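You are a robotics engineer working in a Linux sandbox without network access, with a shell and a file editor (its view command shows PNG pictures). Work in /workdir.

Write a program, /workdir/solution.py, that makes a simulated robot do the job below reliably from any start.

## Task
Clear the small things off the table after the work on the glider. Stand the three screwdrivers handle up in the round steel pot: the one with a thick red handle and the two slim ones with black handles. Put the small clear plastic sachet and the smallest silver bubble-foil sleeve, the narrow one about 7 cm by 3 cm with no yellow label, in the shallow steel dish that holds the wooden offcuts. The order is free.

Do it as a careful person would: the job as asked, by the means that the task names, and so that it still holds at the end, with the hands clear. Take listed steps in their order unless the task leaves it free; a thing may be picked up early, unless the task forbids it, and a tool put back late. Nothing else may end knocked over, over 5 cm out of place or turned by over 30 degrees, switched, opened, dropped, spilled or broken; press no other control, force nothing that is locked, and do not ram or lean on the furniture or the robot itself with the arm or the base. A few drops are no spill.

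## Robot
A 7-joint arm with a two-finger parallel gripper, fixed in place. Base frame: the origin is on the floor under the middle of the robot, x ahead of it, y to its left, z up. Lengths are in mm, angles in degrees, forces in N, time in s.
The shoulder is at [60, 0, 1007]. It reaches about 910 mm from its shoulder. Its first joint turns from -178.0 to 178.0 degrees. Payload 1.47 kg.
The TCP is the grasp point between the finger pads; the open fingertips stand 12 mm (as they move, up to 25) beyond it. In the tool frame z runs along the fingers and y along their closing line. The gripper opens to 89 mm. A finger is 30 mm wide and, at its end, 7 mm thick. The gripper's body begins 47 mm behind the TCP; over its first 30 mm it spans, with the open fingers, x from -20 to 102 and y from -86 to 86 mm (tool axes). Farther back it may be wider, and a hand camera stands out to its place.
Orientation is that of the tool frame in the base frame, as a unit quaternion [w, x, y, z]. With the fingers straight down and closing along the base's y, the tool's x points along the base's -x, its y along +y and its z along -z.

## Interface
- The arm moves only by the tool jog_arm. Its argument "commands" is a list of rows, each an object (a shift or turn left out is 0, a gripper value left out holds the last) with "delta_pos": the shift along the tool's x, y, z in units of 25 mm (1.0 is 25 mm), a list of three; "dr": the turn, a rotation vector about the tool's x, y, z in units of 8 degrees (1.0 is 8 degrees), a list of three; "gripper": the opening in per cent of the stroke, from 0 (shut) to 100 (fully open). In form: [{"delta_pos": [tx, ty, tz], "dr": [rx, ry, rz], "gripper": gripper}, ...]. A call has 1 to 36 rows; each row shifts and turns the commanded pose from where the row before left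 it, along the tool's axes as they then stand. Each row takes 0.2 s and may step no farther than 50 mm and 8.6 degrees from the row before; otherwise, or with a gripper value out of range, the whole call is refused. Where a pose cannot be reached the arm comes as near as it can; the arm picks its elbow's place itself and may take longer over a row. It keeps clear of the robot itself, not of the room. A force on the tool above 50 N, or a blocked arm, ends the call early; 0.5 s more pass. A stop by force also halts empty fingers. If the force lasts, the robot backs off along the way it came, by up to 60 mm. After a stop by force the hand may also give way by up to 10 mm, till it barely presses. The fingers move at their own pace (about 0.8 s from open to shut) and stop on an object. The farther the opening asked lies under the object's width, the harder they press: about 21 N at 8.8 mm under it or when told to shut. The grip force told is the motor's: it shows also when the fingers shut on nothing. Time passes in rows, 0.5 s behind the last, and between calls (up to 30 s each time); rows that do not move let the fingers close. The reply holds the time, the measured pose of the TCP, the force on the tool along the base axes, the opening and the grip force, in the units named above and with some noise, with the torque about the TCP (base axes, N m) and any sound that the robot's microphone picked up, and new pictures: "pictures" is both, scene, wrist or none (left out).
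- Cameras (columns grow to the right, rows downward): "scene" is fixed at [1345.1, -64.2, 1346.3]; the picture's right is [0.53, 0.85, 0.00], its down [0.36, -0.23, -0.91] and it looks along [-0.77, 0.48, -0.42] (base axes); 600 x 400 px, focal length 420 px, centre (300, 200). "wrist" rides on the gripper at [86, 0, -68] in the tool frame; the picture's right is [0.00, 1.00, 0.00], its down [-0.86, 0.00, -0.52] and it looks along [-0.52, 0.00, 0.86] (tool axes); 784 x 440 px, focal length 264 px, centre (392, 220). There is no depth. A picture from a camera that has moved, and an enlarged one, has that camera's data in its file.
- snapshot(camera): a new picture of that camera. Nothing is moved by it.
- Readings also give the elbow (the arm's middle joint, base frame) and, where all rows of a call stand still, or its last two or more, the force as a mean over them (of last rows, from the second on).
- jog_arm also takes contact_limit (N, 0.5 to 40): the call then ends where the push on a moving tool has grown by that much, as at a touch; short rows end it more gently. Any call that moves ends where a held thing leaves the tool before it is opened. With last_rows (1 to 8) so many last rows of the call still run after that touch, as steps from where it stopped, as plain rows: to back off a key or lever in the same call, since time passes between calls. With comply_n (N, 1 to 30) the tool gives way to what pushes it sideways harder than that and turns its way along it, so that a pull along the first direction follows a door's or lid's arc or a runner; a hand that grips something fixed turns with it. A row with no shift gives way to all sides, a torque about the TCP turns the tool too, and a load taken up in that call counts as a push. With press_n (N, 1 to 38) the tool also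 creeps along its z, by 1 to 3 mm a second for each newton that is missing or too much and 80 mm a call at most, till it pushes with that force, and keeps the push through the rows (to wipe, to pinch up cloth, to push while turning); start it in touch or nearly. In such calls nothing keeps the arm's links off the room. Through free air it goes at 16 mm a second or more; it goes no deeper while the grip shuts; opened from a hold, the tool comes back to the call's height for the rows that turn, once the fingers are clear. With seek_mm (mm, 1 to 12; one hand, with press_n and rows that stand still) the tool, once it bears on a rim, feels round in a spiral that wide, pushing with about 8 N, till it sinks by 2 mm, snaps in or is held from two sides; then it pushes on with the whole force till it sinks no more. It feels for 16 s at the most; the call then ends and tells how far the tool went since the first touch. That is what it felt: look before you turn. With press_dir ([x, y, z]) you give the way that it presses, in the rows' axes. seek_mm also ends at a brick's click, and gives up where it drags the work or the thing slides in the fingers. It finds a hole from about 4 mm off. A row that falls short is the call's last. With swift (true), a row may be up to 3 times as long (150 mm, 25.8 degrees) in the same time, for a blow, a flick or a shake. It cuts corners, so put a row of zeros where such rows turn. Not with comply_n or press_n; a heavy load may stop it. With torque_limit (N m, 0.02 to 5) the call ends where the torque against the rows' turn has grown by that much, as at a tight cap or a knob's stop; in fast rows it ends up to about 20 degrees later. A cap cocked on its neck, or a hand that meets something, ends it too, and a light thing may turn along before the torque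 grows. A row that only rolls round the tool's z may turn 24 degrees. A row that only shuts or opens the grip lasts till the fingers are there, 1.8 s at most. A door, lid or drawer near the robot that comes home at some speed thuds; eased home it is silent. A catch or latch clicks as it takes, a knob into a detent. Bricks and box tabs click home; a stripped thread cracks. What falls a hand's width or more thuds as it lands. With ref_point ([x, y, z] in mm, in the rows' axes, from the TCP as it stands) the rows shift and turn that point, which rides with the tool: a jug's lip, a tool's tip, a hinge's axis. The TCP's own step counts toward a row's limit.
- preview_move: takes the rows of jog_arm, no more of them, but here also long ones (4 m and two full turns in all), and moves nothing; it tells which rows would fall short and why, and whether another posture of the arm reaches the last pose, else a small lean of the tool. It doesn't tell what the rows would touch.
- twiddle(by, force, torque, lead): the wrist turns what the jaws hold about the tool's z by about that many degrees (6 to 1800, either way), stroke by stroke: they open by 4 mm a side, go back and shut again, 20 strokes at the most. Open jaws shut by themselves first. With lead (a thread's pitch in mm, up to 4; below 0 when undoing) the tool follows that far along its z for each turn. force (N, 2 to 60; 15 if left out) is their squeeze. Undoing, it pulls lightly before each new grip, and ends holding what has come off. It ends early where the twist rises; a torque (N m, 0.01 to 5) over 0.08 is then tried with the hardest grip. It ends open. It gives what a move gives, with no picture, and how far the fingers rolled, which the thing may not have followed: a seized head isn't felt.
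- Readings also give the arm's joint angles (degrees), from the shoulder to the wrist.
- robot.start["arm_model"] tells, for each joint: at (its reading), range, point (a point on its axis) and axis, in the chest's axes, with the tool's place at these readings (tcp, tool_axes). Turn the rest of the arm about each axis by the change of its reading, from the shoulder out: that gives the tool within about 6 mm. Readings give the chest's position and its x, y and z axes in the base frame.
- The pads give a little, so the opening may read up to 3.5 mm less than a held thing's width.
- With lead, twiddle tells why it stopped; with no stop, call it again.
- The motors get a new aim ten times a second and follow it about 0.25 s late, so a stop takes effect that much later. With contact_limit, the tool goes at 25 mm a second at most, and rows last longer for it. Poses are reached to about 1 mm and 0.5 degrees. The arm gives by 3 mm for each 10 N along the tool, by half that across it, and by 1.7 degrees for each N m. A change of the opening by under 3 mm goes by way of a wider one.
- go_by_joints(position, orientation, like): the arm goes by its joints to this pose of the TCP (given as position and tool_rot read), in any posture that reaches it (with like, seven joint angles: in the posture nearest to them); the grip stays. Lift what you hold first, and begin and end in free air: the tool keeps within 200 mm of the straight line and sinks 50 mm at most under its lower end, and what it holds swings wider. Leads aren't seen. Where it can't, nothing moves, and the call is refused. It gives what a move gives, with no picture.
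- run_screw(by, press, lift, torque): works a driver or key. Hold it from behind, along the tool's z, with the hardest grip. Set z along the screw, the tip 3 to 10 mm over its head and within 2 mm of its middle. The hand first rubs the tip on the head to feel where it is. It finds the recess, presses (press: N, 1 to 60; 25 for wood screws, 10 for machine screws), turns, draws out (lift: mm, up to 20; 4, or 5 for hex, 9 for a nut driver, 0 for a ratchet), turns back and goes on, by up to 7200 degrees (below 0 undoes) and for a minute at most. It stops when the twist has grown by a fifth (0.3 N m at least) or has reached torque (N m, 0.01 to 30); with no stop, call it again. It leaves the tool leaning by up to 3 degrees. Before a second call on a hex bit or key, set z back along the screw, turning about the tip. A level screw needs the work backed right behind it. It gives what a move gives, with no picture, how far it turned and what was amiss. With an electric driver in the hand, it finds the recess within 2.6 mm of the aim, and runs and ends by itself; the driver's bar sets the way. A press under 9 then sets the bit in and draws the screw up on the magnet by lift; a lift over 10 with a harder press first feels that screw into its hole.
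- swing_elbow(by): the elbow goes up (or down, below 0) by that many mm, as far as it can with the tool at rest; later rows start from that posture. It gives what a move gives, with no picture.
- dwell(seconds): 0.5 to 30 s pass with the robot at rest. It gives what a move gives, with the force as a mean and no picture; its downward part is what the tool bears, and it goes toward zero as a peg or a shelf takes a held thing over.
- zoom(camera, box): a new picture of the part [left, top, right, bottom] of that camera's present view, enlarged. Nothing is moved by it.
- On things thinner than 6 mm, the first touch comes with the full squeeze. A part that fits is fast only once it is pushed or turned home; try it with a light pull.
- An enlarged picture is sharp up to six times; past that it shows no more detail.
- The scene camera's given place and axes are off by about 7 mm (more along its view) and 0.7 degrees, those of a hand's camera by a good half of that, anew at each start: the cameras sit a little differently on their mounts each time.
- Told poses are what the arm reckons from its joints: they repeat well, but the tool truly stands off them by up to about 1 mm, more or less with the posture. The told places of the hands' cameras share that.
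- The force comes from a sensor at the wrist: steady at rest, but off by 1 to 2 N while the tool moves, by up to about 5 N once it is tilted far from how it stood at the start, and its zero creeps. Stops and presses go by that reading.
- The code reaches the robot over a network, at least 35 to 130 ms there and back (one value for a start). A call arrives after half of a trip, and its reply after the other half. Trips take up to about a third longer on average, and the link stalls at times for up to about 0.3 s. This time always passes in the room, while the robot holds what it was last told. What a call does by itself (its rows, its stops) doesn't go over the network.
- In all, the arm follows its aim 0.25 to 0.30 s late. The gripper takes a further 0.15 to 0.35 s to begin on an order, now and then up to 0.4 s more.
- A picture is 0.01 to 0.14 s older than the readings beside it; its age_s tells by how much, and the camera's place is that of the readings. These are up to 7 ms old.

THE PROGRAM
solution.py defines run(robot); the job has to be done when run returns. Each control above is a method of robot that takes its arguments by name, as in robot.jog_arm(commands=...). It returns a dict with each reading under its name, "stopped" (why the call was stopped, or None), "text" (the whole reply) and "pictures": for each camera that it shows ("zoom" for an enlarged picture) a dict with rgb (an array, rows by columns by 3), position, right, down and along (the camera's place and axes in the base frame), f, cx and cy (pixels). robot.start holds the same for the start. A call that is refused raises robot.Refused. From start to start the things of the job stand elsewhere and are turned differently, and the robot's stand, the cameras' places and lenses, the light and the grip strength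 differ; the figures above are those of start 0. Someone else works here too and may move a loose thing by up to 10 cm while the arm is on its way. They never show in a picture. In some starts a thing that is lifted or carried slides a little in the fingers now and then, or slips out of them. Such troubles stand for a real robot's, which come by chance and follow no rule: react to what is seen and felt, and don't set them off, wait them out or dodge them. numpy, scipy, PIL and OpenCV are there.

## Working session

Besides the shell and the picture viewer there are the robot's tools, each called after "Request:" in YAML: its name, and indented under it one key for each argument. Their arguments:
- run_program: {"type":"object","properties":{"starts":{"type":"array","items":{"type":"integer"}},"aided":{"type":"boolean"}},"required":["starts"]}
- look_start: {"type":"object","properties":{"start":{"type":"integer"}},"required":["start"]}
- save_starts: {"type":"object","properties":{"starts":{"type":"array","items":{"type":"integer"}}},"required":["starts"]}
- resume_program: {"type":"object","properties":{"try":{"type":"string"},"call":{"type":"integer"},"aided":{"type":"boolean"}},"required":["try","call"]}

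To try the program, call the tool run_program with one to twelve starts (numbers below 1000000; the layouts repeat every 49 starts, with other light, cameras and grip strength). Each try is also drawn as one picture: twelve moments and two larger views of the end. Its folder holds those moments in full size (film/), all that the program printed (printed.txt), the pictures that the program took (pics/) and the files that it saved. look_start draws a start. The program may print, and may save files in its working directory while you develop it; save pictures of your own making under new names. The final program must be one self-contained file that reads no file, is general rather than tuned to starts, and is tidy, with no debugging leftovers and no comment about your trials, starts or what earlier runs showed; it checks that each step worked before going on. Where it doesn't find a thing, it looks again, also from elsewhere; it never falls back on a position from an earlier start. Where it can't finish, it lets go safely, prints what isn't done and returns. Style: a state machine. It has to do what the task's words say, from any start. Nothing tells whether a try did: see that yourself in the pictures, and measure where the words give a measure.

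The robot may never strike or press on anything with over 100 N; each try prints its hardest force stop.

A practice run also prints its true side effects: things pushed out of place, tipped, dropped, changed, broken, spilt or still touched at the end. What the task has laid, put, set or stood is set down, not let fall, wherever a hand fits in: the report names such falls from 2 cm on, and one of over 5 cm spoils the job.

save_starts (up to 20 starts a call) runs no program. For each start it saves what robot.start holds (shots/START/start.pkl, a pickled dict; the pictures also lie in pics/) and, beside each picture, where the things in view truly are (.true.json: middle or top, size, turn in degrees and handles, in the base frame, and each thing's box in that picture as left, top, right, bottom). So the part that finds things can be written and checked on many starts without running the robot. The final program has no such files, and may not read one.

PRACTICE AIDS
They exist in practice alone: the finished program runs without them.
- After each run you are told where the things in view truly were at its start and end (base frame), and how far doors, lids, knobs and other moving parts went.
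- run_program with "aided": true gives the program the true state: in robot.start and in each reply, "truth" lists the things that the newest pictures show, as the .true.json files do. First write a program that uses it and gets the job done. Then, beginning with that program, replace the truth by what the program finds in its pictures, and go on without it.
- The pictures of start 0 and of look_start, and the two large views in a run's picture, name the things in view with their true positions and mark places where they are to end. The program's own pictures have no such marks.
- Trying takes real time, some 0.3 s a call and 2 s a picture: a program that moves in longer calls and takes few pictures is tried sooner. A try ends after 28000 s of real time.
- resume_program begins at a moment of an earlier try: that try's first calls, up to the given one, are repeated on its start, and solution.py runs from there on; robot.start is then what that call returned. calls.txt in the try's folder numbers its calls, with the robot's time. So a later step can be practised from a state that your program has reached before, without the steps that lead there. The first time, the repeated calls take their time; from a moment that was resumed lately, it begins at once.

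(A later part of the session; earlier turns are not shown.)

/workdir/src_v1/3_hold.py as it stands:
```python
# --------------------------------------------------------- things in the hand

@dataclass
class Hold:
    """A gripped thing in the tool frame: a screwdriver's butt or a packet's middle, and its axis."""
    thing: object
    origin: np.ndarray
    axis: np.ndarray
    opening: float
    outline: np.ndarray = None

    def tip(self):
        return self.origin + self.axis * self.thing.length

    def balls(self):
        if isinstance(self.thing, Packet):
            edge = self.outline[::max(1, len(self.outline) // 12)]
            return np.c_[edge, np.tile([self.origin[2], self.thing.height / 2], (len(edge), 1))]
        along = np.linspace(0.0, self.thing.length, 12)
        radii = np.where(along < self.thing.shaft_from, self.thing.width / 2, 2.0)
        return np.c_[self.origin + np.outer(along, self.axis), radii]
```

```bash
cd /workdir; cat src/1_head.py src/2_vision.py
```

```text
"""Clears the glider table: three screwdrivers into the pot, sachet and sleeve into the dish.

Lengths are in mm and angles in degrees, in the robot's base frame unless stated.
A pose is (x, y, z, yaw, tilt): at tilt 0 the fingers point down and the hand camera
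lies towards yaw; a positive tilt swings the fingertips towards yaw.
"""
import itertools
from collections import Counter
from dataclasses import dataclass
from enum import Enum, auto

import cv2
import numpy as np
from scipy import ndimage
from scipy.optimize import least_squares
from scipy.spatial import cKDTree
from scipy.spatial.transform import Rotation


# ---------------------------------------------------------------- the things

@dataclass(frozen=True)
class Vessel:
    name: str
    length: float
    width: float
    height: float
    floor: float


@dataclass(frozen=True)
class Driver:
    """A screwdriver. Places along it are measured from the butt of the handle."""
    name: str
    colour: str
    length: float
    width: float
    neck_width: float
    body_from: float
    neck_from: float
    shaft_from: float
    grip_at: float
    balance_at: float


@dataclass(frozen=True)
class Packet:
    name: str
    length: float
    width: float
    height: float
    glitters: bool


POT = Vessel("steel pot", 60, 60, 80, 4)
DISH = Vessel("steel dish", 128, 88, 18, 4)
HEX_DRIVER = Driver("all-black screwdriver", "black", 115, 8.4, 8.4, 0, 100, 100, 11, 48)
FINE_DRIVER = Driver("steel-capped black screwdriver", "black", 125, 8, 5.5, 12, 71, 79, 19, 48)
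RED_DRIVER = Driver("red screwdriver", "red", 155, 18, 10, 3, 72, 88, 18, 50)
SLEEVE = Packet("foil sleeve", 73, 25, 9, True)
SACHET = Packet("clear sachet", 32, 26, 4, False)

# Short screwdrivers go first, so that the fingers stay above those already standing.
ORDER = (HEX_DRIVER, FINE_DRIVER, RED_DRIVER, SLEEVE, SACHET)


@dataclass
class Sighting:
    """Where a thing lies. For a screwdriver, xy is its butt and yaw points to its tip."""
    xy: np.ndarray
    yaw: float
    score: float
    outline: np.ndarray = None
    sure: bool = True


# ------------------------------------------------------------------ geometry

UP = np.array([0.0, 0.0, 1.0])
SHOULDER = np.array([60.0, 0.0, 1007.0])
STROKE = 89.0
PAD_HALF_WIDTH = 15.0


def wrap(angle):
    return (angle + 180.0) % 360.0 - 180.0


def heading(yaw):
    angle = np.radians(yaw)
    return np.stack([np.cos(angle), np.sin(angle)], axis=-1)


def bearing(vector):
    return np.degrees(np.arctan2(vector[1], vector[0]))


def turned(points, yaw):
    return np.asarray(points) @ np.array([heading(yaw), heading(yaw + 90.0)])


def polar(place):
    """Distance and bearing of a place from the arm's first axis."""
    offset = place[:2] - SHOULDER[:2]
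    return np.linalg.norm(offset), bearing(offset)


def polar_pose(radius, azimuth, z, twist, tilt):
    return np.r_[SHOULDER[:2] + radius * heading(azimuth), z, azimuth + twist, tilt]


def axes_of(poses):
    """Tool axes, as matrix columns, of one pose or of an array of poses."""
    angles = np.asarray(poses)[..., 3:5] * [1.0, -1.0]
    return Rotation.from_euler("ZY", angles, degrees=True).as_matrix() * [1.0, -1.0, -1.0]


def pose_with(tool_point, place, yaw, tilt):
    """The pose that brings a point of the tool frame to a place."""
    pose = np.r_[place, yaw, tilt]
    pose[:3] -= axes_of(pose) @ tool_point
    return pose


def shifted(pose, offset):
    return pose + np.r_[offset, 0.0, 0.0]


def subdivide(route, step, turn):
    """Poses along a route, its first left out, at most step and turn apart."""
    poses = []
    for start, end in zip(route, route[1:]):
        change = end - start
        parts = max(np.linalg.norm(change[:3]) / step, np.linalg.norm(change[3:]) / turn, 1.0)
        poses.extend(np.linspace(start, end, int(np.ceil(parts)) + 1)[1:])
    return np.array(poses)


def fingertip_z(opening):
    """How far the fingertips stand beyond the TCP."""
    return np.interp(opening, [27, 36, 45, 53, 71, 89], [25.5, 25.0, 24.0, 22.9, 18.6, 12.4])


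def lattice(*ranges):
    return np.stack(np.meshgrid(*ranges, indexing="ij"), axis=-1).reshape(-1, len(ranges))


# ------------------------------------------------------------------ pictures

WORK_MIDDLE = np.array([450.0, 0.0])
WORK_HALF_SIZE = np.array([520.0, 820.0])
WORK_RADIUS = 880.0


class View:
    """A picture from the hand camera, with the camera's corrected place."""

    def __init__(self, picture, arm, mount, border=2.0):
        self.rgb = picture["rgb"]
        self.lens = np.array([[picture["f"], 0.0, picture["cx"] - 0.5],
                              [0.0, picture["f"], picture["cy"] - 0.5],
                              [0.0, 0.0, 1.0]])
        self.told_origin = np.array(picture["position"], float)
        self.told_axes = np.column_stack([picture["right"], picture["down"], picture["along"]])
        self.tcp, self.tool_axes, self.opening = arm.position, arm.axes, arm.opening
        self.settle(mount, border)

    def frame(self, mount):
        """Origin and axes for a mount error: shift and rotation vector in camera axes."""
        turn = Rotation.from_rotvec(mount[3:6], degrees=True).as_matrix()
        return self.told_origin + self.told_axes @ mount[:3], self.told_axes @ turn

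    def settle(self, mount, border=2.0):
        """Applies the mount error and masks the pixels that the hand covers."""
        self.origin, self.axes = self.frame(mount)
        self.open_pixels = np.full(self.rgb.shape[:2], 255, np.uint8)
        inner, tip = self.opening / 2 - border / 2, fingertip_z(self.opening) + border
        outer = self.opening / 2 + border
        sections = [[(inner, tip), (outer + 13, tip), (outer + 14, tip - 45), (inner, tip - 45)],
                    [(inner, tip - 38), (outer + 22, tip - 38), (outer + 56, tip - 58),
                     (outer + 56, -50), (0, -50), (inner - 8, tip - 48)]]
        parts = [[(x, side * y, z) for y, z in section for x in (-15 - border, 15 + border)]
                 for section in sections for side in (-1, 1)]
        parts.append(lattice([-30 - border, 20], [-70, 70], [-50, -42 + border]))
        for part in parts:
            pixels = self.project(self.tcp + np.array(part) @ self.tool_axes.T)
            cv2.fillConvexPoly(self.open_pixels, cv2.convexHull(pixels.astype(np.int32)), 0)

    def project(self, points):
        rays = (points - self.origin) @ self.axes @ self.lens.T
        return rays[..., :2] / np.maximum(rays[..., 2:], 1e-3)

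    def relevel(self, xy, from_z, to_z):
        """Follows lines of sight from one level plane to another."""
        share = (self.origin[2] - to_z) / (self.origin[2] - from_z)
        return self.origin[:2] + (xy - self.origin[:2]) * share

    def on_plane(self, image, corner, z, size, mm):
        """An image in this view's pixels, redrawn on a level plane; nought where out of view."""
        plane = np.column_stack([[mm, 0, 0], [0, mm, 0], np.r_[corner, z] - self.origin])
        warp = self.lens @ self.axes.T @ plane
        result = cv2.warpPerspective(image, warp, size,
                                     flags=cv2.INTER_LINEAR | cv2.WARP_INVERSE_MAP)
        depth = warp[2, 0] * np.arange(size[0]) + warp[2, 1] * np.arange(size[1])[:, None]
        result[depth + warp[2, 2] <= 0] = 0
        return result


class Patch:
    """A view redrawn from straight above, with columns along x and rows along y."""

    def __init__(self, view, z, middle, half_size, mm):
        self.view, self.z, self.mm = view, z, mm
        self.corner = middle - half_size
        size = tuple(int(n) for n in np.ones(2) * 2 * half_size / mm)
        self.rgb = view.on_plane(view.rgb, self.corner, z, size, mm).astype(np.float32)
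        self.seen = view.on_plane(view.open_pixels, self.corner, z, size, mm) == 255

    def to_base(self, pixels):
        return self.corner + np.asarray(pixels) * self.mm

    def sample(self, image, places):
        pixels = (places - self.corner) / self.mm
        return ndimage.map_coordinates(np.asarray(image, np.float32),
                                       [pixels[..., 1], pixels[..., 0]], order=1)

    def morph(self, mask, operation, diameter):
        return morph(mask, operation, diameter / self.mm)


def morph(mask, operation, pixels):
    disc = cv2.getStructuringElement(cv2.MORPH_ELLIPSE, (int(pixels) | 1,) * 2)
    return cv2.morphologyEx(mask.astype(np.uint8), operation, disc) > 0


def tones(rgb):
    """Greyness (blue over red), redness (red over green) and lightness, as logarithms."""
    red, green, blue = cv2.split(np.log(rgb.astype(np.float32) + 8.0))
    return cv2.merge([blue - red, red - green, red])


@dataclass
class Table:
    z: float
    tone: np.ndarray

    def shows_in(self, tone):
        """Which pixels have the colour of the table's covering, lit or shaded."""
        grey, red, light = cv2.split(tone - self.tone)
        return (np.abs(grey + 0.04) < 0.26) & (np.abs(red) < 0.25) & (light > -1.1)


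class TonePatch(Patch):
    """A patch whose tones are measured against the bare table nearby."""

    def __init__(self, view, table, height, middle, half_size, mm):
        super().__init__(view, table.z + height, middle, half_size, mm)
        self.table = table
        tone = tones(cv2.GaussianBlur(self.rgb, (0, 0), 0.7))
        bare = (table.shows_in(tone) & self.seen).astype(np.float32)
        weighted = np.dstack([(tone - table.tone) * bare[..., None], bare])
        small = cv2.resize(weighted, None, fx=mm / 5, fy=mm / 5, interpolation=cv2.INTER_AREA)
        small = cv2.GaussianBlur(small, (0, 0), 4)
        ground = cv2.resize(small[..., :3] / (small[..., 3:] + 0.002), bare.shape[::-1])
        self.tone = (tone - table.tone - ground) * self.seen[..., None]
        self.grey, self.red, self.light = cv2.split(self.tone)

    def blobs(self, mask, least, most):
        """Outlines of the wholly visible regions of a mask with an area in the given range."""
        contours, nesting = cv2.findContours(mask.astype(np.uint8), cv2.RETR_CCOMP,
                                             cv2.CHAIN_APPROX_NONE)
        inner = self.morph(self.seen, cv2.MORPH_ERODE, 3)
        inner[[0, -1], :] = inner[:, [0, -1]] = False
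        for index, contour in enumerate(contours):
            columns, rows = contour[:, 0].T
            if (nesting[0, index, 3] < 0 and inner[rows, columns].all()
                    and least < cv2.contourArea(contour) * self.mm ** 2 < most):
                yield self.to_base(contour[:, 0])


# --------------------------------------------------------------- calibration

def fine_detail(view, z, mm):
    patch = Patch(view, z, WORK_MIDDLE, WORK_HALF_SIZE, mm)
    light = np.log(patch.rgb.mean(axis=2) + 10.0)
    detail = cv2.GaussianBlur(light, (0, 0), 1) - cv2.GaussianBlur(light, (0, 0), 5)
    return detail, cv2.erode(patch.seen.astype(np.uint8), np.ones((15, 15)))


def agreement(views, z):
    """How well the views coincide on a level plane."""
    layers = [np.clip(detail, -0.2, 0.2) * seen
              for detail, seen in (fine_detail(view, z, 5.0) for view in views)]
    return (sum(layers) ** 2).sum() / (sum((layer ** 2).sum() for layer in layers) + 1e-6)


def sharp_peak(scores):
    """The subpixel place of a clear maximum of a correlation, or None."""
    row, column = np.unravel_index(scores.argmax(), scores.shape)
    near = scores[row - 1:row + 2, column - 1:column + 2].astype(float)
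    if scores.max() < 0.75 or near.shape != (3, 3):
        return None
    slope = np.array([near[1, 2] - near[1, 0], near[2, 1] - near[0, 1]]) / 2
    mixed = (near[2, 2] + near[0, 0] - near[0, 2] - near[2, 0]) / 4
    curve = np.array([[near[1, 2] + near[1, 0] - 2 * near[1, 1], mixed],
                      [mixed, near[2, 1] + near[0, 1] - 2 * near[1, 1]]])
    if np.linalg.eigvalsh(curve)[1] > -0.02:
        return None
    return np.array([column, row]) - np.linalg.solve(curve, slope)


def shared_marks(views, z, reach, mm=1.5, half=12):
    """Yields marks seen in two views: the views' numbers and the mark's place in each."""
    details = [fine_detail(view, z, mm) for view in views]
    wide = half + reach
    for pair in itertools.combinations(range(len(views)), 2):
        (first, first_seen), (second, second_seen) = (details[index] for index in pair)
        both = cv2.erode(first_seen & second_seen, np.ones((2 * half + 1,) * 2))
        both = np.pad(both[wide:-wide, wide:-wide], wide)
        corners = cv2.goodFeaturesToTrack(np.clip(first, -0.06, 0.06), 120, 0.01, 14,
                                          mask=both, blockSize=9)
        for x, y in [] if corners is None else corners[:, 0].astype(int):
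            peak = sharp_peak(cv2.matchTemplate(
                second[y - wide:y + wide + 1, x - wide:x + wide + 1],
                first[y - half:y + half + 1, x - half:x + half + 1], cv2.TM_CCOEFF_NORMED))
            if peak is not None:
                pixels = np.array([[x, y], peak + [x - reach, y - reach]])
                yield pair, np.c_[WORK_MIDDLE - WORK_HALF_SIZE + pixels * mm, [z, z]]


def calibrate(views):
    """The camera's mount error and the table, from marks that several views share, or None."""
    levels = SHOULDER[2] + np.arange(-400.0, -40.0, 10.0)
    guess = np.r_[np.zeros(6), max(levels, key=lambda z: agreement(views, z))]

    def gaps(values, numbers, rays):
        origins, axes = (np.array(part)[numbers] for part in zip(*(v.frame(values) for v in views)))
        lines = np.einsum("npij,npj->npi", axes, rays)
        hits = origins + lines * (values[6] - origins[..., 2:]) / lines[..., 2:]
        return hits[:, 0, :2] - hits[:, 1, :2]

    def residuals(values, numbers, rays, weights):
        return np.r_[(gaps(values, numbers, rays) * weights).ravel(), values[:3] / 8, values[3:6]]

    for reach in (14, 4):
        marks = list(shared_marks(views, guess[6], reach))
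        if len(marks) < 40:
            return None
        numbers, places = (np.array(part) for part in zip(*marks))
        rays = np.array([[(place - views[n].origin) @ views[n].axes for n, place in zip(*mark)]
                         for mark in marks])
        for scale in (8, 4, 2, 1, 0.5, 0.5, 0.5):
            weights = 1 / (1 + (gaps(guess, numbers, rays) ** 2).sum(1, keepdims=True) / scale ** 2)
            guess = least_squares(residuals, guess, args=(numbers, rays, weights)).x
        for view in views:
            view.settle(guess)
    smooth = [tones(cv2.medianBlur(view.rgb, 21)) for view in views]
    flat = weights[:, 0] > 0.3
    samples = [smooth[n][tuple(views[n].project(place).astype(int)[::-1])]
               for n, place in zip(numbers[flat, 0], places[flat, 0])]
    if len(samples) < 25:
        return None
    return guess[:6], Table(guess[6], np.median(samples, axis=0))


# ------------------------------------------------------------------- finders

def narrowest_box(outline):
    """Middle, yaw of the long side, length and width of the narrowest box round an outline."""
    yaws = np.arange(0.0, 180.0, 0.5)
    yaw = yaws[np.ptp(outline @ heading(yaws + 90.0).T, axis=0).argmin()]
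    local = turned(outline, -yaw)
    return (turned((local.min(0) + local.max(0)) / 2, yaw), yaw, *np.ptp(local, axis=0))


def long_axis(outline):
    """Centroid and yaw of the long axis of the area inside an outline."""
    moments = cv2.moments(outline.astype(np.float32))
    yaw = bearing([moments["mu20"] - moments["mu02"], 2 * moments["mu11"]]) / 2
    return np.array([moments["m10"], moments["m01"]]) / moments["m00"], yaw


def likeness(*errors):
    """One for no error, falling off as errors pass one tolerance each."""
    return float(np.exp(-0.5 * np.sum(np.square(errors))))


def shaft_evidence(patch, driver, end, yaw):
    """How clearly a thin line runs on from one end of a handle."""
    shaft = driver.length - driver.shaft_from
    local = lattice(np.arange(driver.body_from + 2.0, shaft - 2.0), np.arange(-6.0, 6.1, 0.5))
    places = (end + turned(local, yaw)).reshape(-1, 25, 2)
    grey, light = patch.sample(patch.grey, places), patch.sample(patch.light, places)
    greyer = grey[:, 7:-7] - np.maximum(grey[:, :-14], grey[:, 14:])
    darker = np.minimum(light[:, :-14], light[:, 14:]) - light[:, 7:-7]
    return np.median(greyer + np.clip(darker, 0.0, 0.15) / 2, axis=0).max()


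def find_drivers(patch, driver):
    if driver.colour == "red":
        masks = [patch.morph(patch.red > 0.45, cv2.MORPH_CLOSE, 3)]
    else:
        masks = [(patch.light < level) & (patch.red < 0.2) for level in (-0.6, -0.85)]
        masks = [patch.morph(mask, cv2.MORPH_CLOSE, 2) for mask in masks]
        masks = [mask & ~patch.morph(mask, cv2.MORPH_OPEN, 16) for mask in masks]
    handle = driver.shaft_from - driver.body_from
    area = handle * driver.width
    for mask in masks:
        for outline in patch.blobs(patch.morph(mask, cv2.MORPH_OPEN, 3.6), area / 3, area * 2):
            outline = patch.view.relevel(outline, patch.z, patch.table.z + driver.width / 2)
            centroid, yaw = long_axis(outline)
            local = turned(outline - centroid, -yaw)
            length, width = np.ptp(local[:, 0]), 2 * np.median(np.abs(local[:, 1])) + patch.mm
            middle = centroid + heading(yaw) * (local[:, 0].min() + length / 2)
            ahead, behind = (shaft_evidence(patch, driver, middle + heading(a) * length / 2, a)
                             for a in (yaw, yaw + 180.0))
            yaw = yaw if ahead > behind else wrap(yaw + 180.0)
            score = likeness((length - handle) / 8, (width - driver.width) / 2.5)
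            yield Sighting(middle - heading(yaw) * (driver.body_from + handle / 2), yaw, score,
                           sure=abs(ahead - behind) > 0.06)


def find_packets(patch, packet):
    area = packet.length * packet.width
    if packet.glitters:
        masks = [patch.grey > 0.27, (patch.grey > 0.35) & (patch.light > -0.7)]
    else:
        masks = [(patch.grey > level) & (patch.light > -0.3) for level in (0.14, 0.2)]
    for mask in masks:
        mask = patch.morph(patch.morph(mask, cv2.MORPH_CLOSE, 2), cv2.MORPH_OPEN, 5)
        for outline in patch.blobs(mask, 0.4 * area, 1.3 * area):
            middle, yaw, length, width = narrowest_box(outline)
            core = middle + turned(lattice(np.arange(-8.0, 9.0), np.arange(-6.0, 7.0)), yaw)
            light, grey = patch.sample(patch.light, core), patch.sample(patch.grey, core)
            score = likeness((length - packet.length) / 6, (width - packet.width) / 4)
            if (light.std() > 0.1) != packet.glitters:
                score *= 0.5
            if grey.mean() < 0.3 or light.mean() < -0.7:
                continue
            outline = patch.view.relevel(outline, patch.z, patch.table.z + packet.height / 2)
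            centroid, axis_yaw = long_axis(outline)
            yaw = axis_yaw if length > 2 * width else yaw
            yield Sighting(centroid, yaw, score, turned(outline - centroid, -yaw))


def find_dishes(patch, dish):
    area = dish.length * dish.width
    for neck in (2, 30):
        steel = patch.morph(patch.grey > 0.35, cv2.MORPH_OPEN, 2)
        steel = patch.morph(filled(steel, area / 3 / patch.mm ** 2), cv2.MORPH_OPEN, neck)
        for outline in patch.blobs(steel, 0.75 * area, 1.3 * area):
            middle, yaw, length, width = narrowest_box(outline)
            floor = middle + turned(lattice(np.arange(-50, 51, 5), np.arange(-30, 31, 5)), yaw)
            if np.median(patch.sample(patch.light, floor)) > -0.8:
                yield Sighting(middle, yaw,
                               likeness((length - dish.length) / 6, (width - dish.width) / 6))


def filled(mask, largest):
    """The mask with its holes of up to the given number of pixels filled."""
    _, labels, stats, _ = cv2.connectedComponentsWithStats((~mask).astype(np.uint8), connectivity=4)
    return mask | (stats[:, cv2.CC_STAT_AREA] <= largest)[labels]


def find_pots(patch, pot):
    radius = pot.width / 2
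    span = np.arange(-int(38 / patch.mm), int(38 / patch.mm) + 1) * patch.mm
    distance = np.hypot(span, span[:, None])
    steel, seen = (patch.grey > 0.4).astype(np.float32), patch.seen.astype(np.float32)
    shares = []
    for ring in (np.abs(distance - radius + 4) < 2.5, np.abs(distance - radius - 4.5) < 2.5):
        ring = (ring / ring.sum()).astype(np.float32)
        shares.append(cv2.filter2D(steel, -1, ring) / np.maximum(cv2.filter2D(seen, -1, ring), 0.4))
    response = shares[0] - shares[1]
    peaks = (response > 0.4) & (response == ndimage.maximum_filter(response, len(span)))
    spokes, radii = heading(np.arange(0.0, 360.0, 5.0)), np.arange(radius - 7, radius + 7, 0.25)
    for middle in patch.to_base(np.argwhere(peaks)[:, ::-1]):
        places = middle + spokes[:, None] * radii[:, None]
        fall = -ndimage.gaussian_filter1d(patch.sample(patch.grey, places), 3, axis=1, order=1)
        visible = patch.sample(patch.seen, places).min(axis=1) > 0.99
        usable = visible & (fall.max(axis=1) > 0.012)
        edge = places[np.arange(len(spokes)), fall.argmax(axis=1)][usable]
        if len(edge) < 20:
            continue
        fit = least_squares(lambda c, e=edge: np.linalg.norm(e - c, axis=1) - radius + 0.3,
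                            middle, loss="cauchy", f_scale=0.7)
        on_circle = np.count_nonzero(np.abs(fit.fun) < 1.3)
        yield Sighting(fit.x, 0.0, (on_circle / max(visible.sum(), 30)) ** 2)


def find(view, table, things, middle=WORK_MIDDLE, half_size=WORK_HALF_SIZE, mm=1.0):
    """For each thing, its sightings within reach in one view, the best first."""
    patches, found = {}, {}
    for thing in things:
        height = thing.height if isinstance(thing, Vessel) else 4.0
        if height not in patches:
            patches[height] = TonePatch(view, table, height, middle, half_size, mm)
        finder = (find_drivers if isinstance(thing, Driver) else
                  find_packets if isinstance(thing, Packet) else
                  find_pots if thing is POT else find_dishes)
        sightings = [sighting for sighting in finder(patches[height], thing)
                     if sighting.score > 0.25 and polar(sighting.xy)[0] < WORK_RADIUS]
        found[thing] = []
        for sighting in sorted(sightings, key=lambda s: -s.score):
            if all(apart(thing, sighting, other) > 20 for other in found[thing]):
                found[thing].append(sighting)
    return found


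def middle_of(thing, sighting):
    """The middle of a thing; for a screwdriver, that of its coloured handle."""
    if isinstance(thing, Driver):
        return sighting.xy + heading(sighting.yaw) * (thing.body_from + thing.shaft_from) / 2
    return sighting.xy


def apart(thing, first, second):
    return np.linalg.norm(middle_of(thing, first) - middle_of(thing, second))


def vote(thing, sightings):
    """One sighting for each place where views saw the thing, the best supported first."""
    groups = []
    for sighting in sorted(sightings, key=lambda s: -s.score - s.sure):
        group = next((g for g in groups if apart(thing, g[0], sighting) < 12), None)
        if group is None:
            groups.append([sighting])
        else:
            group.append(sighting)
    return [group[0] for group in sorted(groups, key=lambda g: -sum(s.score for s in g))]


# -------------------------------------------------------------------- checks

def coloured_like(tone, thing):
    """Where tones, measured against the table, are those of a thing or of its handle."""
    grey, red, light = cv2.split(tone)
    if not isinstance(thing, Driver):
        return grey > 0.14
    return red > 0.4 if thing.colour == "red" else light < -0.55


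def still_there(view, table, thing, sighting):
    """Whether what the hand leaves in view of a thing's place shows the thing."""
    if thing is POT:
        return any(apart(POT, seen, sighting) < 10.0 and seen.score > 0.15
                   for seen in find_pots(TonePatch(view, table, POT.height, sighting.xy, 100.0, 0.7), POT))
    if isinstance(thing, Driver):
        local = lattice(np.arange(thing.body_from + 3.0, thing.shaft_from - 3.0), [0.0])
        height = thing.width / 2
    elif isinstance(thing, Packet):
        local, height = 0.7 * sighting.outline, thing.height / 2
    else:
        local = lattice(*[np.linspace(-1.0, 1.0, 21)] * 2)
        local = local[np.abs(local).max(axis=1) == 1.0] * [thing.length / 2 - 6, thing.width / 2 - 6]
        height = thing.height
    patch = TonePatch(view, table, height, middle_of(thing, sighting), 100.0, 0.5)
    places = sighting.xy + turned(local, sighting.yaw)
    places = places[patch.sample(patch.seen, places) > 0.99]
    coloured = patch.morph(coloured_like(patch.tone, thing), cv2.MORPH_DILATE, 4)
    return patch.sample(coloured, places).sum() >= 0.8 * len(places)


def passes_rim(view, table, driver, pot_xy, yaw):
    """Whether a held screwdriver hides the pot's far rim but not its near wall."""
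    handle = morph(coloured_like(tones(view.rgb) - table.tone, driver), cv2.MORPH_OPEN, 5)
    aside = (view.tcp[:2] - pot_xy) @ heading(yaw + 90.0) + np.arange(-3.0, 4.0)

    def hidden(along, heights):
        local = lattice([along], aside, table.z + POT.height + heights)
        pixels = view.project(np.c_[pot_xy + turned(local[:, :2], yaw), local[:, 2]])
        covered = ndimage.map_coordinates(handle, pixels.T[::-1], order=0)
        return covered.reshape(len(aside), -1).all(axis=1).any()

    return (hidden(-POT.width / 2, np.arange(-3.0, 4.0, 0.25))
            and not hidden(POT.width / 2, np.arange(-6.0, -1.0, 0.25)))


class Contents:
    """What a close view shows in a vessel, on a grid in the vessel's own frame."""

    MM = 0.5

    def __init__(self, view, table, vessel, sighting):
        self.vessel, self.sighting = vessel, sighting
        self.half_size = np.array([vessel.length, vessel.width]) / 2 + (30.0 if vessel is POT else 10.0)
        local = np.dstack(np.meshgrid(*(np.arange(-half, half, self.MM) for half in self.half_size)))
        patch = TonePatch(view, table, vessel.height - 3, sighting.xy, 100.0, self.MM)
        places = sighting.xy + turned(local, sighting.yaw)
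        self.grey, self.red, self.light = (patch.sample(tone, places)
                                           for tone in (patch.grey, patch.red, patch.light))
        self.to_wall = (np.array([vessel.length, vessel.width]) / 2 - 6 - np.abs(local)).min(axis=2)

    def distance_to(self, mask):
        """Distance to a mask's area, below nought inside it."""
        outside, inside = (cv2.distanceTransform(part.astype(np.uint8), cv2.DIST_L2, cv2.DIST_MASK_PRECISE)
                           for part in (~mask, mask))
        return np.minimum((outside - inside) * self.MM, 100.0)

    def wood(self):
        """Where the dish is less grey than its steel; brightly lit wood needs less of that."""
        floor = self.to_wall > 0
        share = np.where(self.light > np.median(self.light[floor]) + 0.08, 0.85, 0.68)
        return morph(self.grey < share * np.median(self.grey[floor]), cv2.MORPH_OPEN, 5 / self.MM) & floor

    def gain(self, before, known):
        """The area that a new thing covers since an earlier look, but for known areas, or None."""
        change = self.light - before.light
        if self.vessel is POT:
            new = (change < -0.35) | (self.red - before.red > 0.35)
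            width, area = 3.0, 40.0
        else:
            floor = self.distance_to(np.any([self.wood(), before.wood(), *known], axis=0)) > 2.0
            floor &= self.to_wall > 0
            new = floor & (np.abs(change - np.median(change[floor])) > 0.05)
            new = filled(morph(new, cv2.MORPH_CLOSE, 2 / self.MM), 250 / self.MM ** 2)
            width, area = 12.0, 250.0
        _, labels, stats, _ = cv2.connectedComponentsWithStats(
            morph(new, cv2.MORPH_OPEN, width / self.MM).astype(np.uint8))
        sizes = stats[1:, cv2.CC_STAT_AREA] * self.MM ** 2
        return labels == sizes.argmax() + 1 if sizes.max(initial=0.0) > area else None

    def spots(self, hold, known):
        """For each yaw, the cost and the TCP's place and yaw of the best way to lay a packet.

        Free floor round the packet counts most, then room for the fingers.
        """
        to_things = self.distance_to(np.any([self.wood(), *known], axis=0))
        finger = lattice(np.linspace(-1, 1, 7) * PAD_HALF_WIDTH, hold.opening / 2 + np.array([0, 5, 9]))
        edge = hold.outline[::max(1, len(hold.outline) // 40)]
        packet = np.vstack([edge, (edge + edge.mean(axis=0)) / 2]) * [1, -1]
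        places = lattice(np.arange(-45, 46, 1.5), np.arange(-27, 28, 1.5))

        def room(distances, shape, yaw):
            cells = (places[:, None] + turned(shape, yaw) + self.half_size) / self.MM
            return ndimage.map_coordinates(distances, cells.T[::-1], order=1, mode="nearest").min(axis=0)

        for yaw in np.arange(0.0, 360.0, 7.5):
            fingers = np.vstack([finger, -finger])
            costs = -(3.0 * np.minimum(room(np.minimum(to_things, self.to_wall + 1), packet, yaw), 2.5)
                      + np.clip(room(to_things, fingers, yaw), -4.0, 2.0)
                      + 0.7 * np.clip(room(self.to_wall, fingers, yaw), -7.0, 1.0))
            xy = self.sighting.xy + turned(places[costs.argmin()], self.sighting.yaw)
            yield costs.min(), xy, self.sighting.yaw + yaw
```

```bash
cd /workdir; cat src/3_hold.py src/4_space.py src/5_arm.py
```

```text
# -------------------------------------------------------- things in the hand

class Hold:
    """A thing between the fingers, in the tool frame, as it will lie once they have centred it."""

    def __init__(self, thing, sighting, table, arm):
        self.thing, self.opening = thing, thing.width
        height = (thing.width if isinstance(thing, Driver) else thing.height) / 2
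        self.origin = arm.axes.T @ (np.r_[sighting.xy, table.z + height] - arm.position)
        self.axis = arm.axes.T @ np.r_[heading(sighting.yaw), 0.0]
        if isinstance(thing, Driver):
            self.origin[1] = self.axis[1] = 0.0
            self.axis /= np.linalg.norm(self.axis)
        else:
            self.outline = self.origin[:2] + turned(sighting.outline * [1, -1], bearing(self.axis))
            between = self.outline[np.abs(self.outline[:, 0]) < PAD_HALF_WIDTH, 1]
            self.outline[:, 1] -= (between.min() + between.max()) / 2
            self.opening = np.ptp(between)

    def tip(self):
        return self.origin + self.axis * self.thing.length

    def sighting(self, arm):
        """Where the thing would lie if let go here."""
        return Sighting((arm.position + arm.axes @ self.origin)[:2], bearing(arm.axes @ self.axis), 0.0)

    def balls(self):
        if isinstance(self.thing, Packet):
            edge = self.outline[::max(1, len(self.outline) // 12)]
            return np.c_[edge, np.tile([self.origin[2], self.thing.height / 2], (len(edge), 1))]
        along = np.linspace(0.0, self.thing.length, 12)
        radii = np.where(along < self.thing.shaft_from, self.thing.width / 2, 2.0)
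        return np.c_[self.origin + np.outer(along, self.axis), radii]


# ---------------------------------------------------------------- free space

def hand_balls(opening):
    """Balls (x, y, z, radius) in the tool frame that cover fingers, body, camera and wrist."""
    half, tip = opening / 2, fingertip_z(opening)
    side = [(x, half + 3.5, tip - 4, 4) for x in (-11, 0, 11)]
    side += [(x, half + 6, tip - back, 7) for x in (-8, 8) for back in (14, 28)]
    side += [(0, half + 12, tip - 45, 14), (0, half + 28, tip - 57, 13),
             (0, half + 42, tip - 67, 14), (90, 20, -78, 22)]
    side += [(0, 25, z, 32) for z in (-72, -100, -130)]
    middle = [(-42, 0, -96, 26), (55, 0, -103, 15)] + [(0, 0, z, 48) for z in (-165, -205, -245)]
    return np.vstack([side, np.array(side) * [1, -1, 1, 1], middle])


def wrist_of(poses):
    """Where the arm's last joint and the end of its forearm lie, roughly, at these poses."""
    poses = np.atleast_2d(poses)
    along = axes_of(poses)[:, :, 2]
    joint = poses[:, :3] - 247.0 * along
    inward = (SHOULDER - joint) * [1.0, 1.0, 0.0]
    inward -= along * (inward * along).sum(axis=1, keepdims=True)
    return joint, joint + 76.0 * inward / (np.linalg.norm(inward, axis=1, keepdims=True) + 1e-6)


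def body_points(thing, sighting):
    """Points on a thing that lies or stands on the table, with z from the table."""
    if isinstance(thing, Driver):
        local = lattice(np.arange(0.0, thing.length + 1, 5), [-0.4, 0.4], [0.8])
        local[:, 1] *= np.where(local[:, 0] < thing.shaft_from, thing.width, 3.0)
        local[:, 2] *= thing.width
    elif thing is POT:
        angles, levels = lattice(np.arange(0, 360, 12), np.arange(8, thing.height + 1, 8)).T
        local = np.c_[heading(angles) * thing.width / 2, levels]
    else:
        local = lattice(np.linspace(-0.5, 0.5, 21) * thing.length,
                        np.linspace(-0.5, 0.5, 15) * thing.width, [thing.height])
    return np.c_[sighting.xy + turned(local[:, :2], sighting.yaw), local[:, 2]]


class Space:
    """The table's extent and what stands on it, from where views show no bare table."""

    CELL = 8.0
    CORNER = WORK_MIDDLE - WORK_HALF_SIZE
    SIZE = tuple((2 * WORK_HALF_SIZE / CELL).astype(int).tolist())
    LEVELS = np.arange(4.0, 330.0, CELL)

    def __init__(self, views, table):
        self.table = table
        bare = sum(self.shown(view, self.bare_pixels(view), 0.0) for view in views)
        seen = sum(self.shown(view, view.open_pixels, 0.0) for view in views)
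        ground = ndimage.binary_opening(bare > 0.6 * seen, iterations=5).astype(np.uint8)
        regions, _ = cv2.findContours(ground, cv2.RETR_EXTERNAL, cv2.CHAIN_APPROX_SIMPLE)
        hull = cv2.convexHull(max(regions, key=cv2.contourArea))
        self.edge = (self.CORNER + hull[:, 0] * self.CELL).astype(np.float32)
        inside = ndimage.binary_erosion(cv2.fillConvexPoly(ground * 0, hull, 1), iterations=4)
        self.cells = self.CORNER + np.dstack(np.indices(inside.shape)[::-1]) * self.CELL
        self.heights = inside * self.LEVELS[-1]
        self.obstacles = None
        for view in views:
            self.carve(view)

    def bare_pixels(self, view):
        bare = self.table.shows_in(tones(cv2.medianBlur(view.rgb, 3))).astype(np.uint8)
        return cv2.morphologyEx(bare, cv2.MORPH_CLOSE, np.ones((4, 4))) * view.open_pixels

    def shown(self, view, pixels, height):
        return view.on_plane(pixels, self.CORNER, self.table.z + height, self.SIZE, self.CELL) > 200

    def carve(self, view):
        """Cuts the clutter down to below every line of sight that ends on bare table."""
        bare = self.bare_pixels(view)
        for level in self.LEVELS:
            self.heights[self.shown(view, bare, level) & (self.heights >= level)] = level - self.CELL

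    def arrange(self, places, without, pot_top):
        """Sets the obstacles: clutter, known things not left out, and handles over the pot."""
        points = []
        for thing, sighting in places.items():
            body = body_points(thing, sighting)
            distance, _ = cKDTree(body[:, :2]).query(self.cells, distance_upper_bound=40.0)
            self.heights[distance < (31.0 if thing is POT else 10.0)] = 0.0
            if thing not in without:
                points.append(body)
        if POT in places and POT not in without:
            angles, levels = lattice(np.arange(0, 360, 15), np.arange(pot_top, POT.height, -10)).T
            points.append(np.c_[places[POT].xy + heading(angles) * levels[:, None] / 3, levels])
        points += [np.insert(self.cells[self.heights >= level], 2, level, axis=1) for level in self.LEVELS]
        self.obstacles = cKDTree(np.vstack(points) + UP * self.table.z)

    def inside(self, xy):
        """How far a place lies inside the table's edge."""
        return cv2.pointPolygonTest(self.edge, (float(xy[0]), float(xy[1])), True)

    def clearance(self, poses, opening, hold=None, with_table=False):
        """For each pose, the least gap between obstacles and the hand with what it holds."""
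        poses = np.atleast_2d(poses)
        balls = np.vstack([hand_balls(opening)] + ([hold.balls()] if hold else []))
        centres = poses[:, None, :3] + np.einsum("nij,bj->nbi", axes_of(poses), balls[:, :3])
        centres = np.concatenate([centres, wrist_of(poses)[1][:, None]], axis=1)
        distance, _ = self.obstacles.query(centres, distance_upper_bound=110.0)
        if with_table:
            distance = np.minimum(distance, centres[..., 2] - self.table.z)
        return np.minimum(distance - np.r_[balls[:, 3], 55.0], 50.0).min(axis=1)


# ------------------------------------------------------------------- the arm

class Setback(Exception):
    """A step did not work out."""


class Arm:
    def __init__(self, robot):
        self.robot = robot
        self.reading = robot.start

    @property
    def position(self):
        return np.array(self.reading["position"], float)

    @property
    def axes(self):
        return Rotation.from_quat(np.roll(self.reading["tool_rot"], -1)).as_matrix()

    @property
    def opening(self):
        return self.reading["opening"]

    @property
    def joints(self):
        return np.array(self.reading["joint angles"], float)

    @property
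    def pose(self):
        axes = self.axes
        return np.r_[self.position, bearing(axes[:, 1]) + 90.0, bearing([-axes[2, 2], axes[2, 0]])]

    def rows(self, route, step, turn):
        """Rows along a route from the present pose; its yaws run on from the present yaw."""
        position, axes, rows = self.position, self.axes, []
        for pose in subdivide([self.pose, *route], step, turn):
            target = axes_of(pose)
            spin = Rotation.from_matrix(axes.T @ target).as_rotvec(degrees=True)
            rows.append({"delta_pos": (axes.T @ (pose[:3] - position) / 25.0).tolist(),
                         "dr": (spin / 8.0).tolist()})
            position, axes = pose[:3], target
        return rows

    def windings(self, goal):
        """The goal with its yaw reached either way round, the kinder way for the wrist first."""
        here, joints = self.pose, self.joints
        roll = joints[6] + joints[4] * np.cos(np.radians(joints[5]))
        swing = polar(wrist_of(goal)[0][0])[1] - polar(wrist_of(here)[0][0])[1]
        turns = wrap(goal[3] - here[3]) + np.array([-360.0, 0.0, 360.0])
        rolls = np.abs(roll + swing - turns)
        return [np.r_[goal[:3], here[3] + turns[index], goal[4]]
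                for index in np.argsort(rolls) if rolls[index] < 215.0]

    def reaches(self, route):
        rows = self.rows(route, 120.0, 20.0)
        try:
            return "fall short" not in self.robot.preview_move(commands=rows)["text"]
        except self.robot.Refused:
            return False

    def jog(self, rows, **options):
        """Runs rows; returns why they were stopped, or None."""
        for first in range(0, len(rows), 36):
            self.reading = self.robot.jog_arm(commands=rows[first:first + 36], **options)
            if self.reading["stopped"]:
                break
        return self.reading["stopped"]

    def follow(self, route, step=30.0, opening=None):
        rows = self.rows(route, step, 7.0) + [{}, {}]
        if opening is not None:
            rows[0]["gripper"] = 100.0 * opening / STROKE
        stopped = self.jog(rows)
        if stopped or np.linalg.norm(self.position - route[-1][:3]) > 8.0:
            raise Setback(stopped or "the arm fell short")

    def nearby(self, pose):
        """The pose with its yaw reached the short way round."""
        yaw = self.pose[3]
        return np.r_[pose[:3], yaw + wrap(pose[3] - yaw), pose[4]]

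    def move(self, pose, step=20.0, opening=None):
        self.follow([self.nearby(pose)], step, opening)

    def shift(self, offset, step=12.0):
        self.move(shifted(self.pose, offset), step)

    def feel(self, pose, step):
        """Moves towards a pose until something is touched; returns whether it was."""
        return bool(self.jog(self.rows([self.nearby(pose)], step, 2.0), contact_limit=3.0))

    def grip(self, opening):
        self.jog([{"gripper": float(np.clip(100.0 * opening / STROKE, 0.0, 100.0))}, {}, {}])

    def is_twisted(self):
        return abs(self.joints[2]) > 40.0 or abs(self.joints[4]) > 80.0

    def untwist(self, pose):
        """Goes by the joints to a pose in free air, with the elbow up and the wrist plain."""
        azimuth = polar(pose)[1]
        self.reading = self.robot.go_by_joints(
            position=pose[:3].tolist(),
            orientation=np.roll(Rotation.from_matrix(axes_of(pose)).as_quat(), 1).tolist(),
            like=[azimuth, -15.0, 0.0, 110.0, 0.0, 80.0, wrap(azimuth - pose[3])])

    def picture(self, box=None):
        if box is None:
            return self.robot.snapshot(camera="wrist")["pictures"]["wrist"]
        return self.robot.zoom(camera="wrist", box=box)["pictures"]["zoom"]
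```

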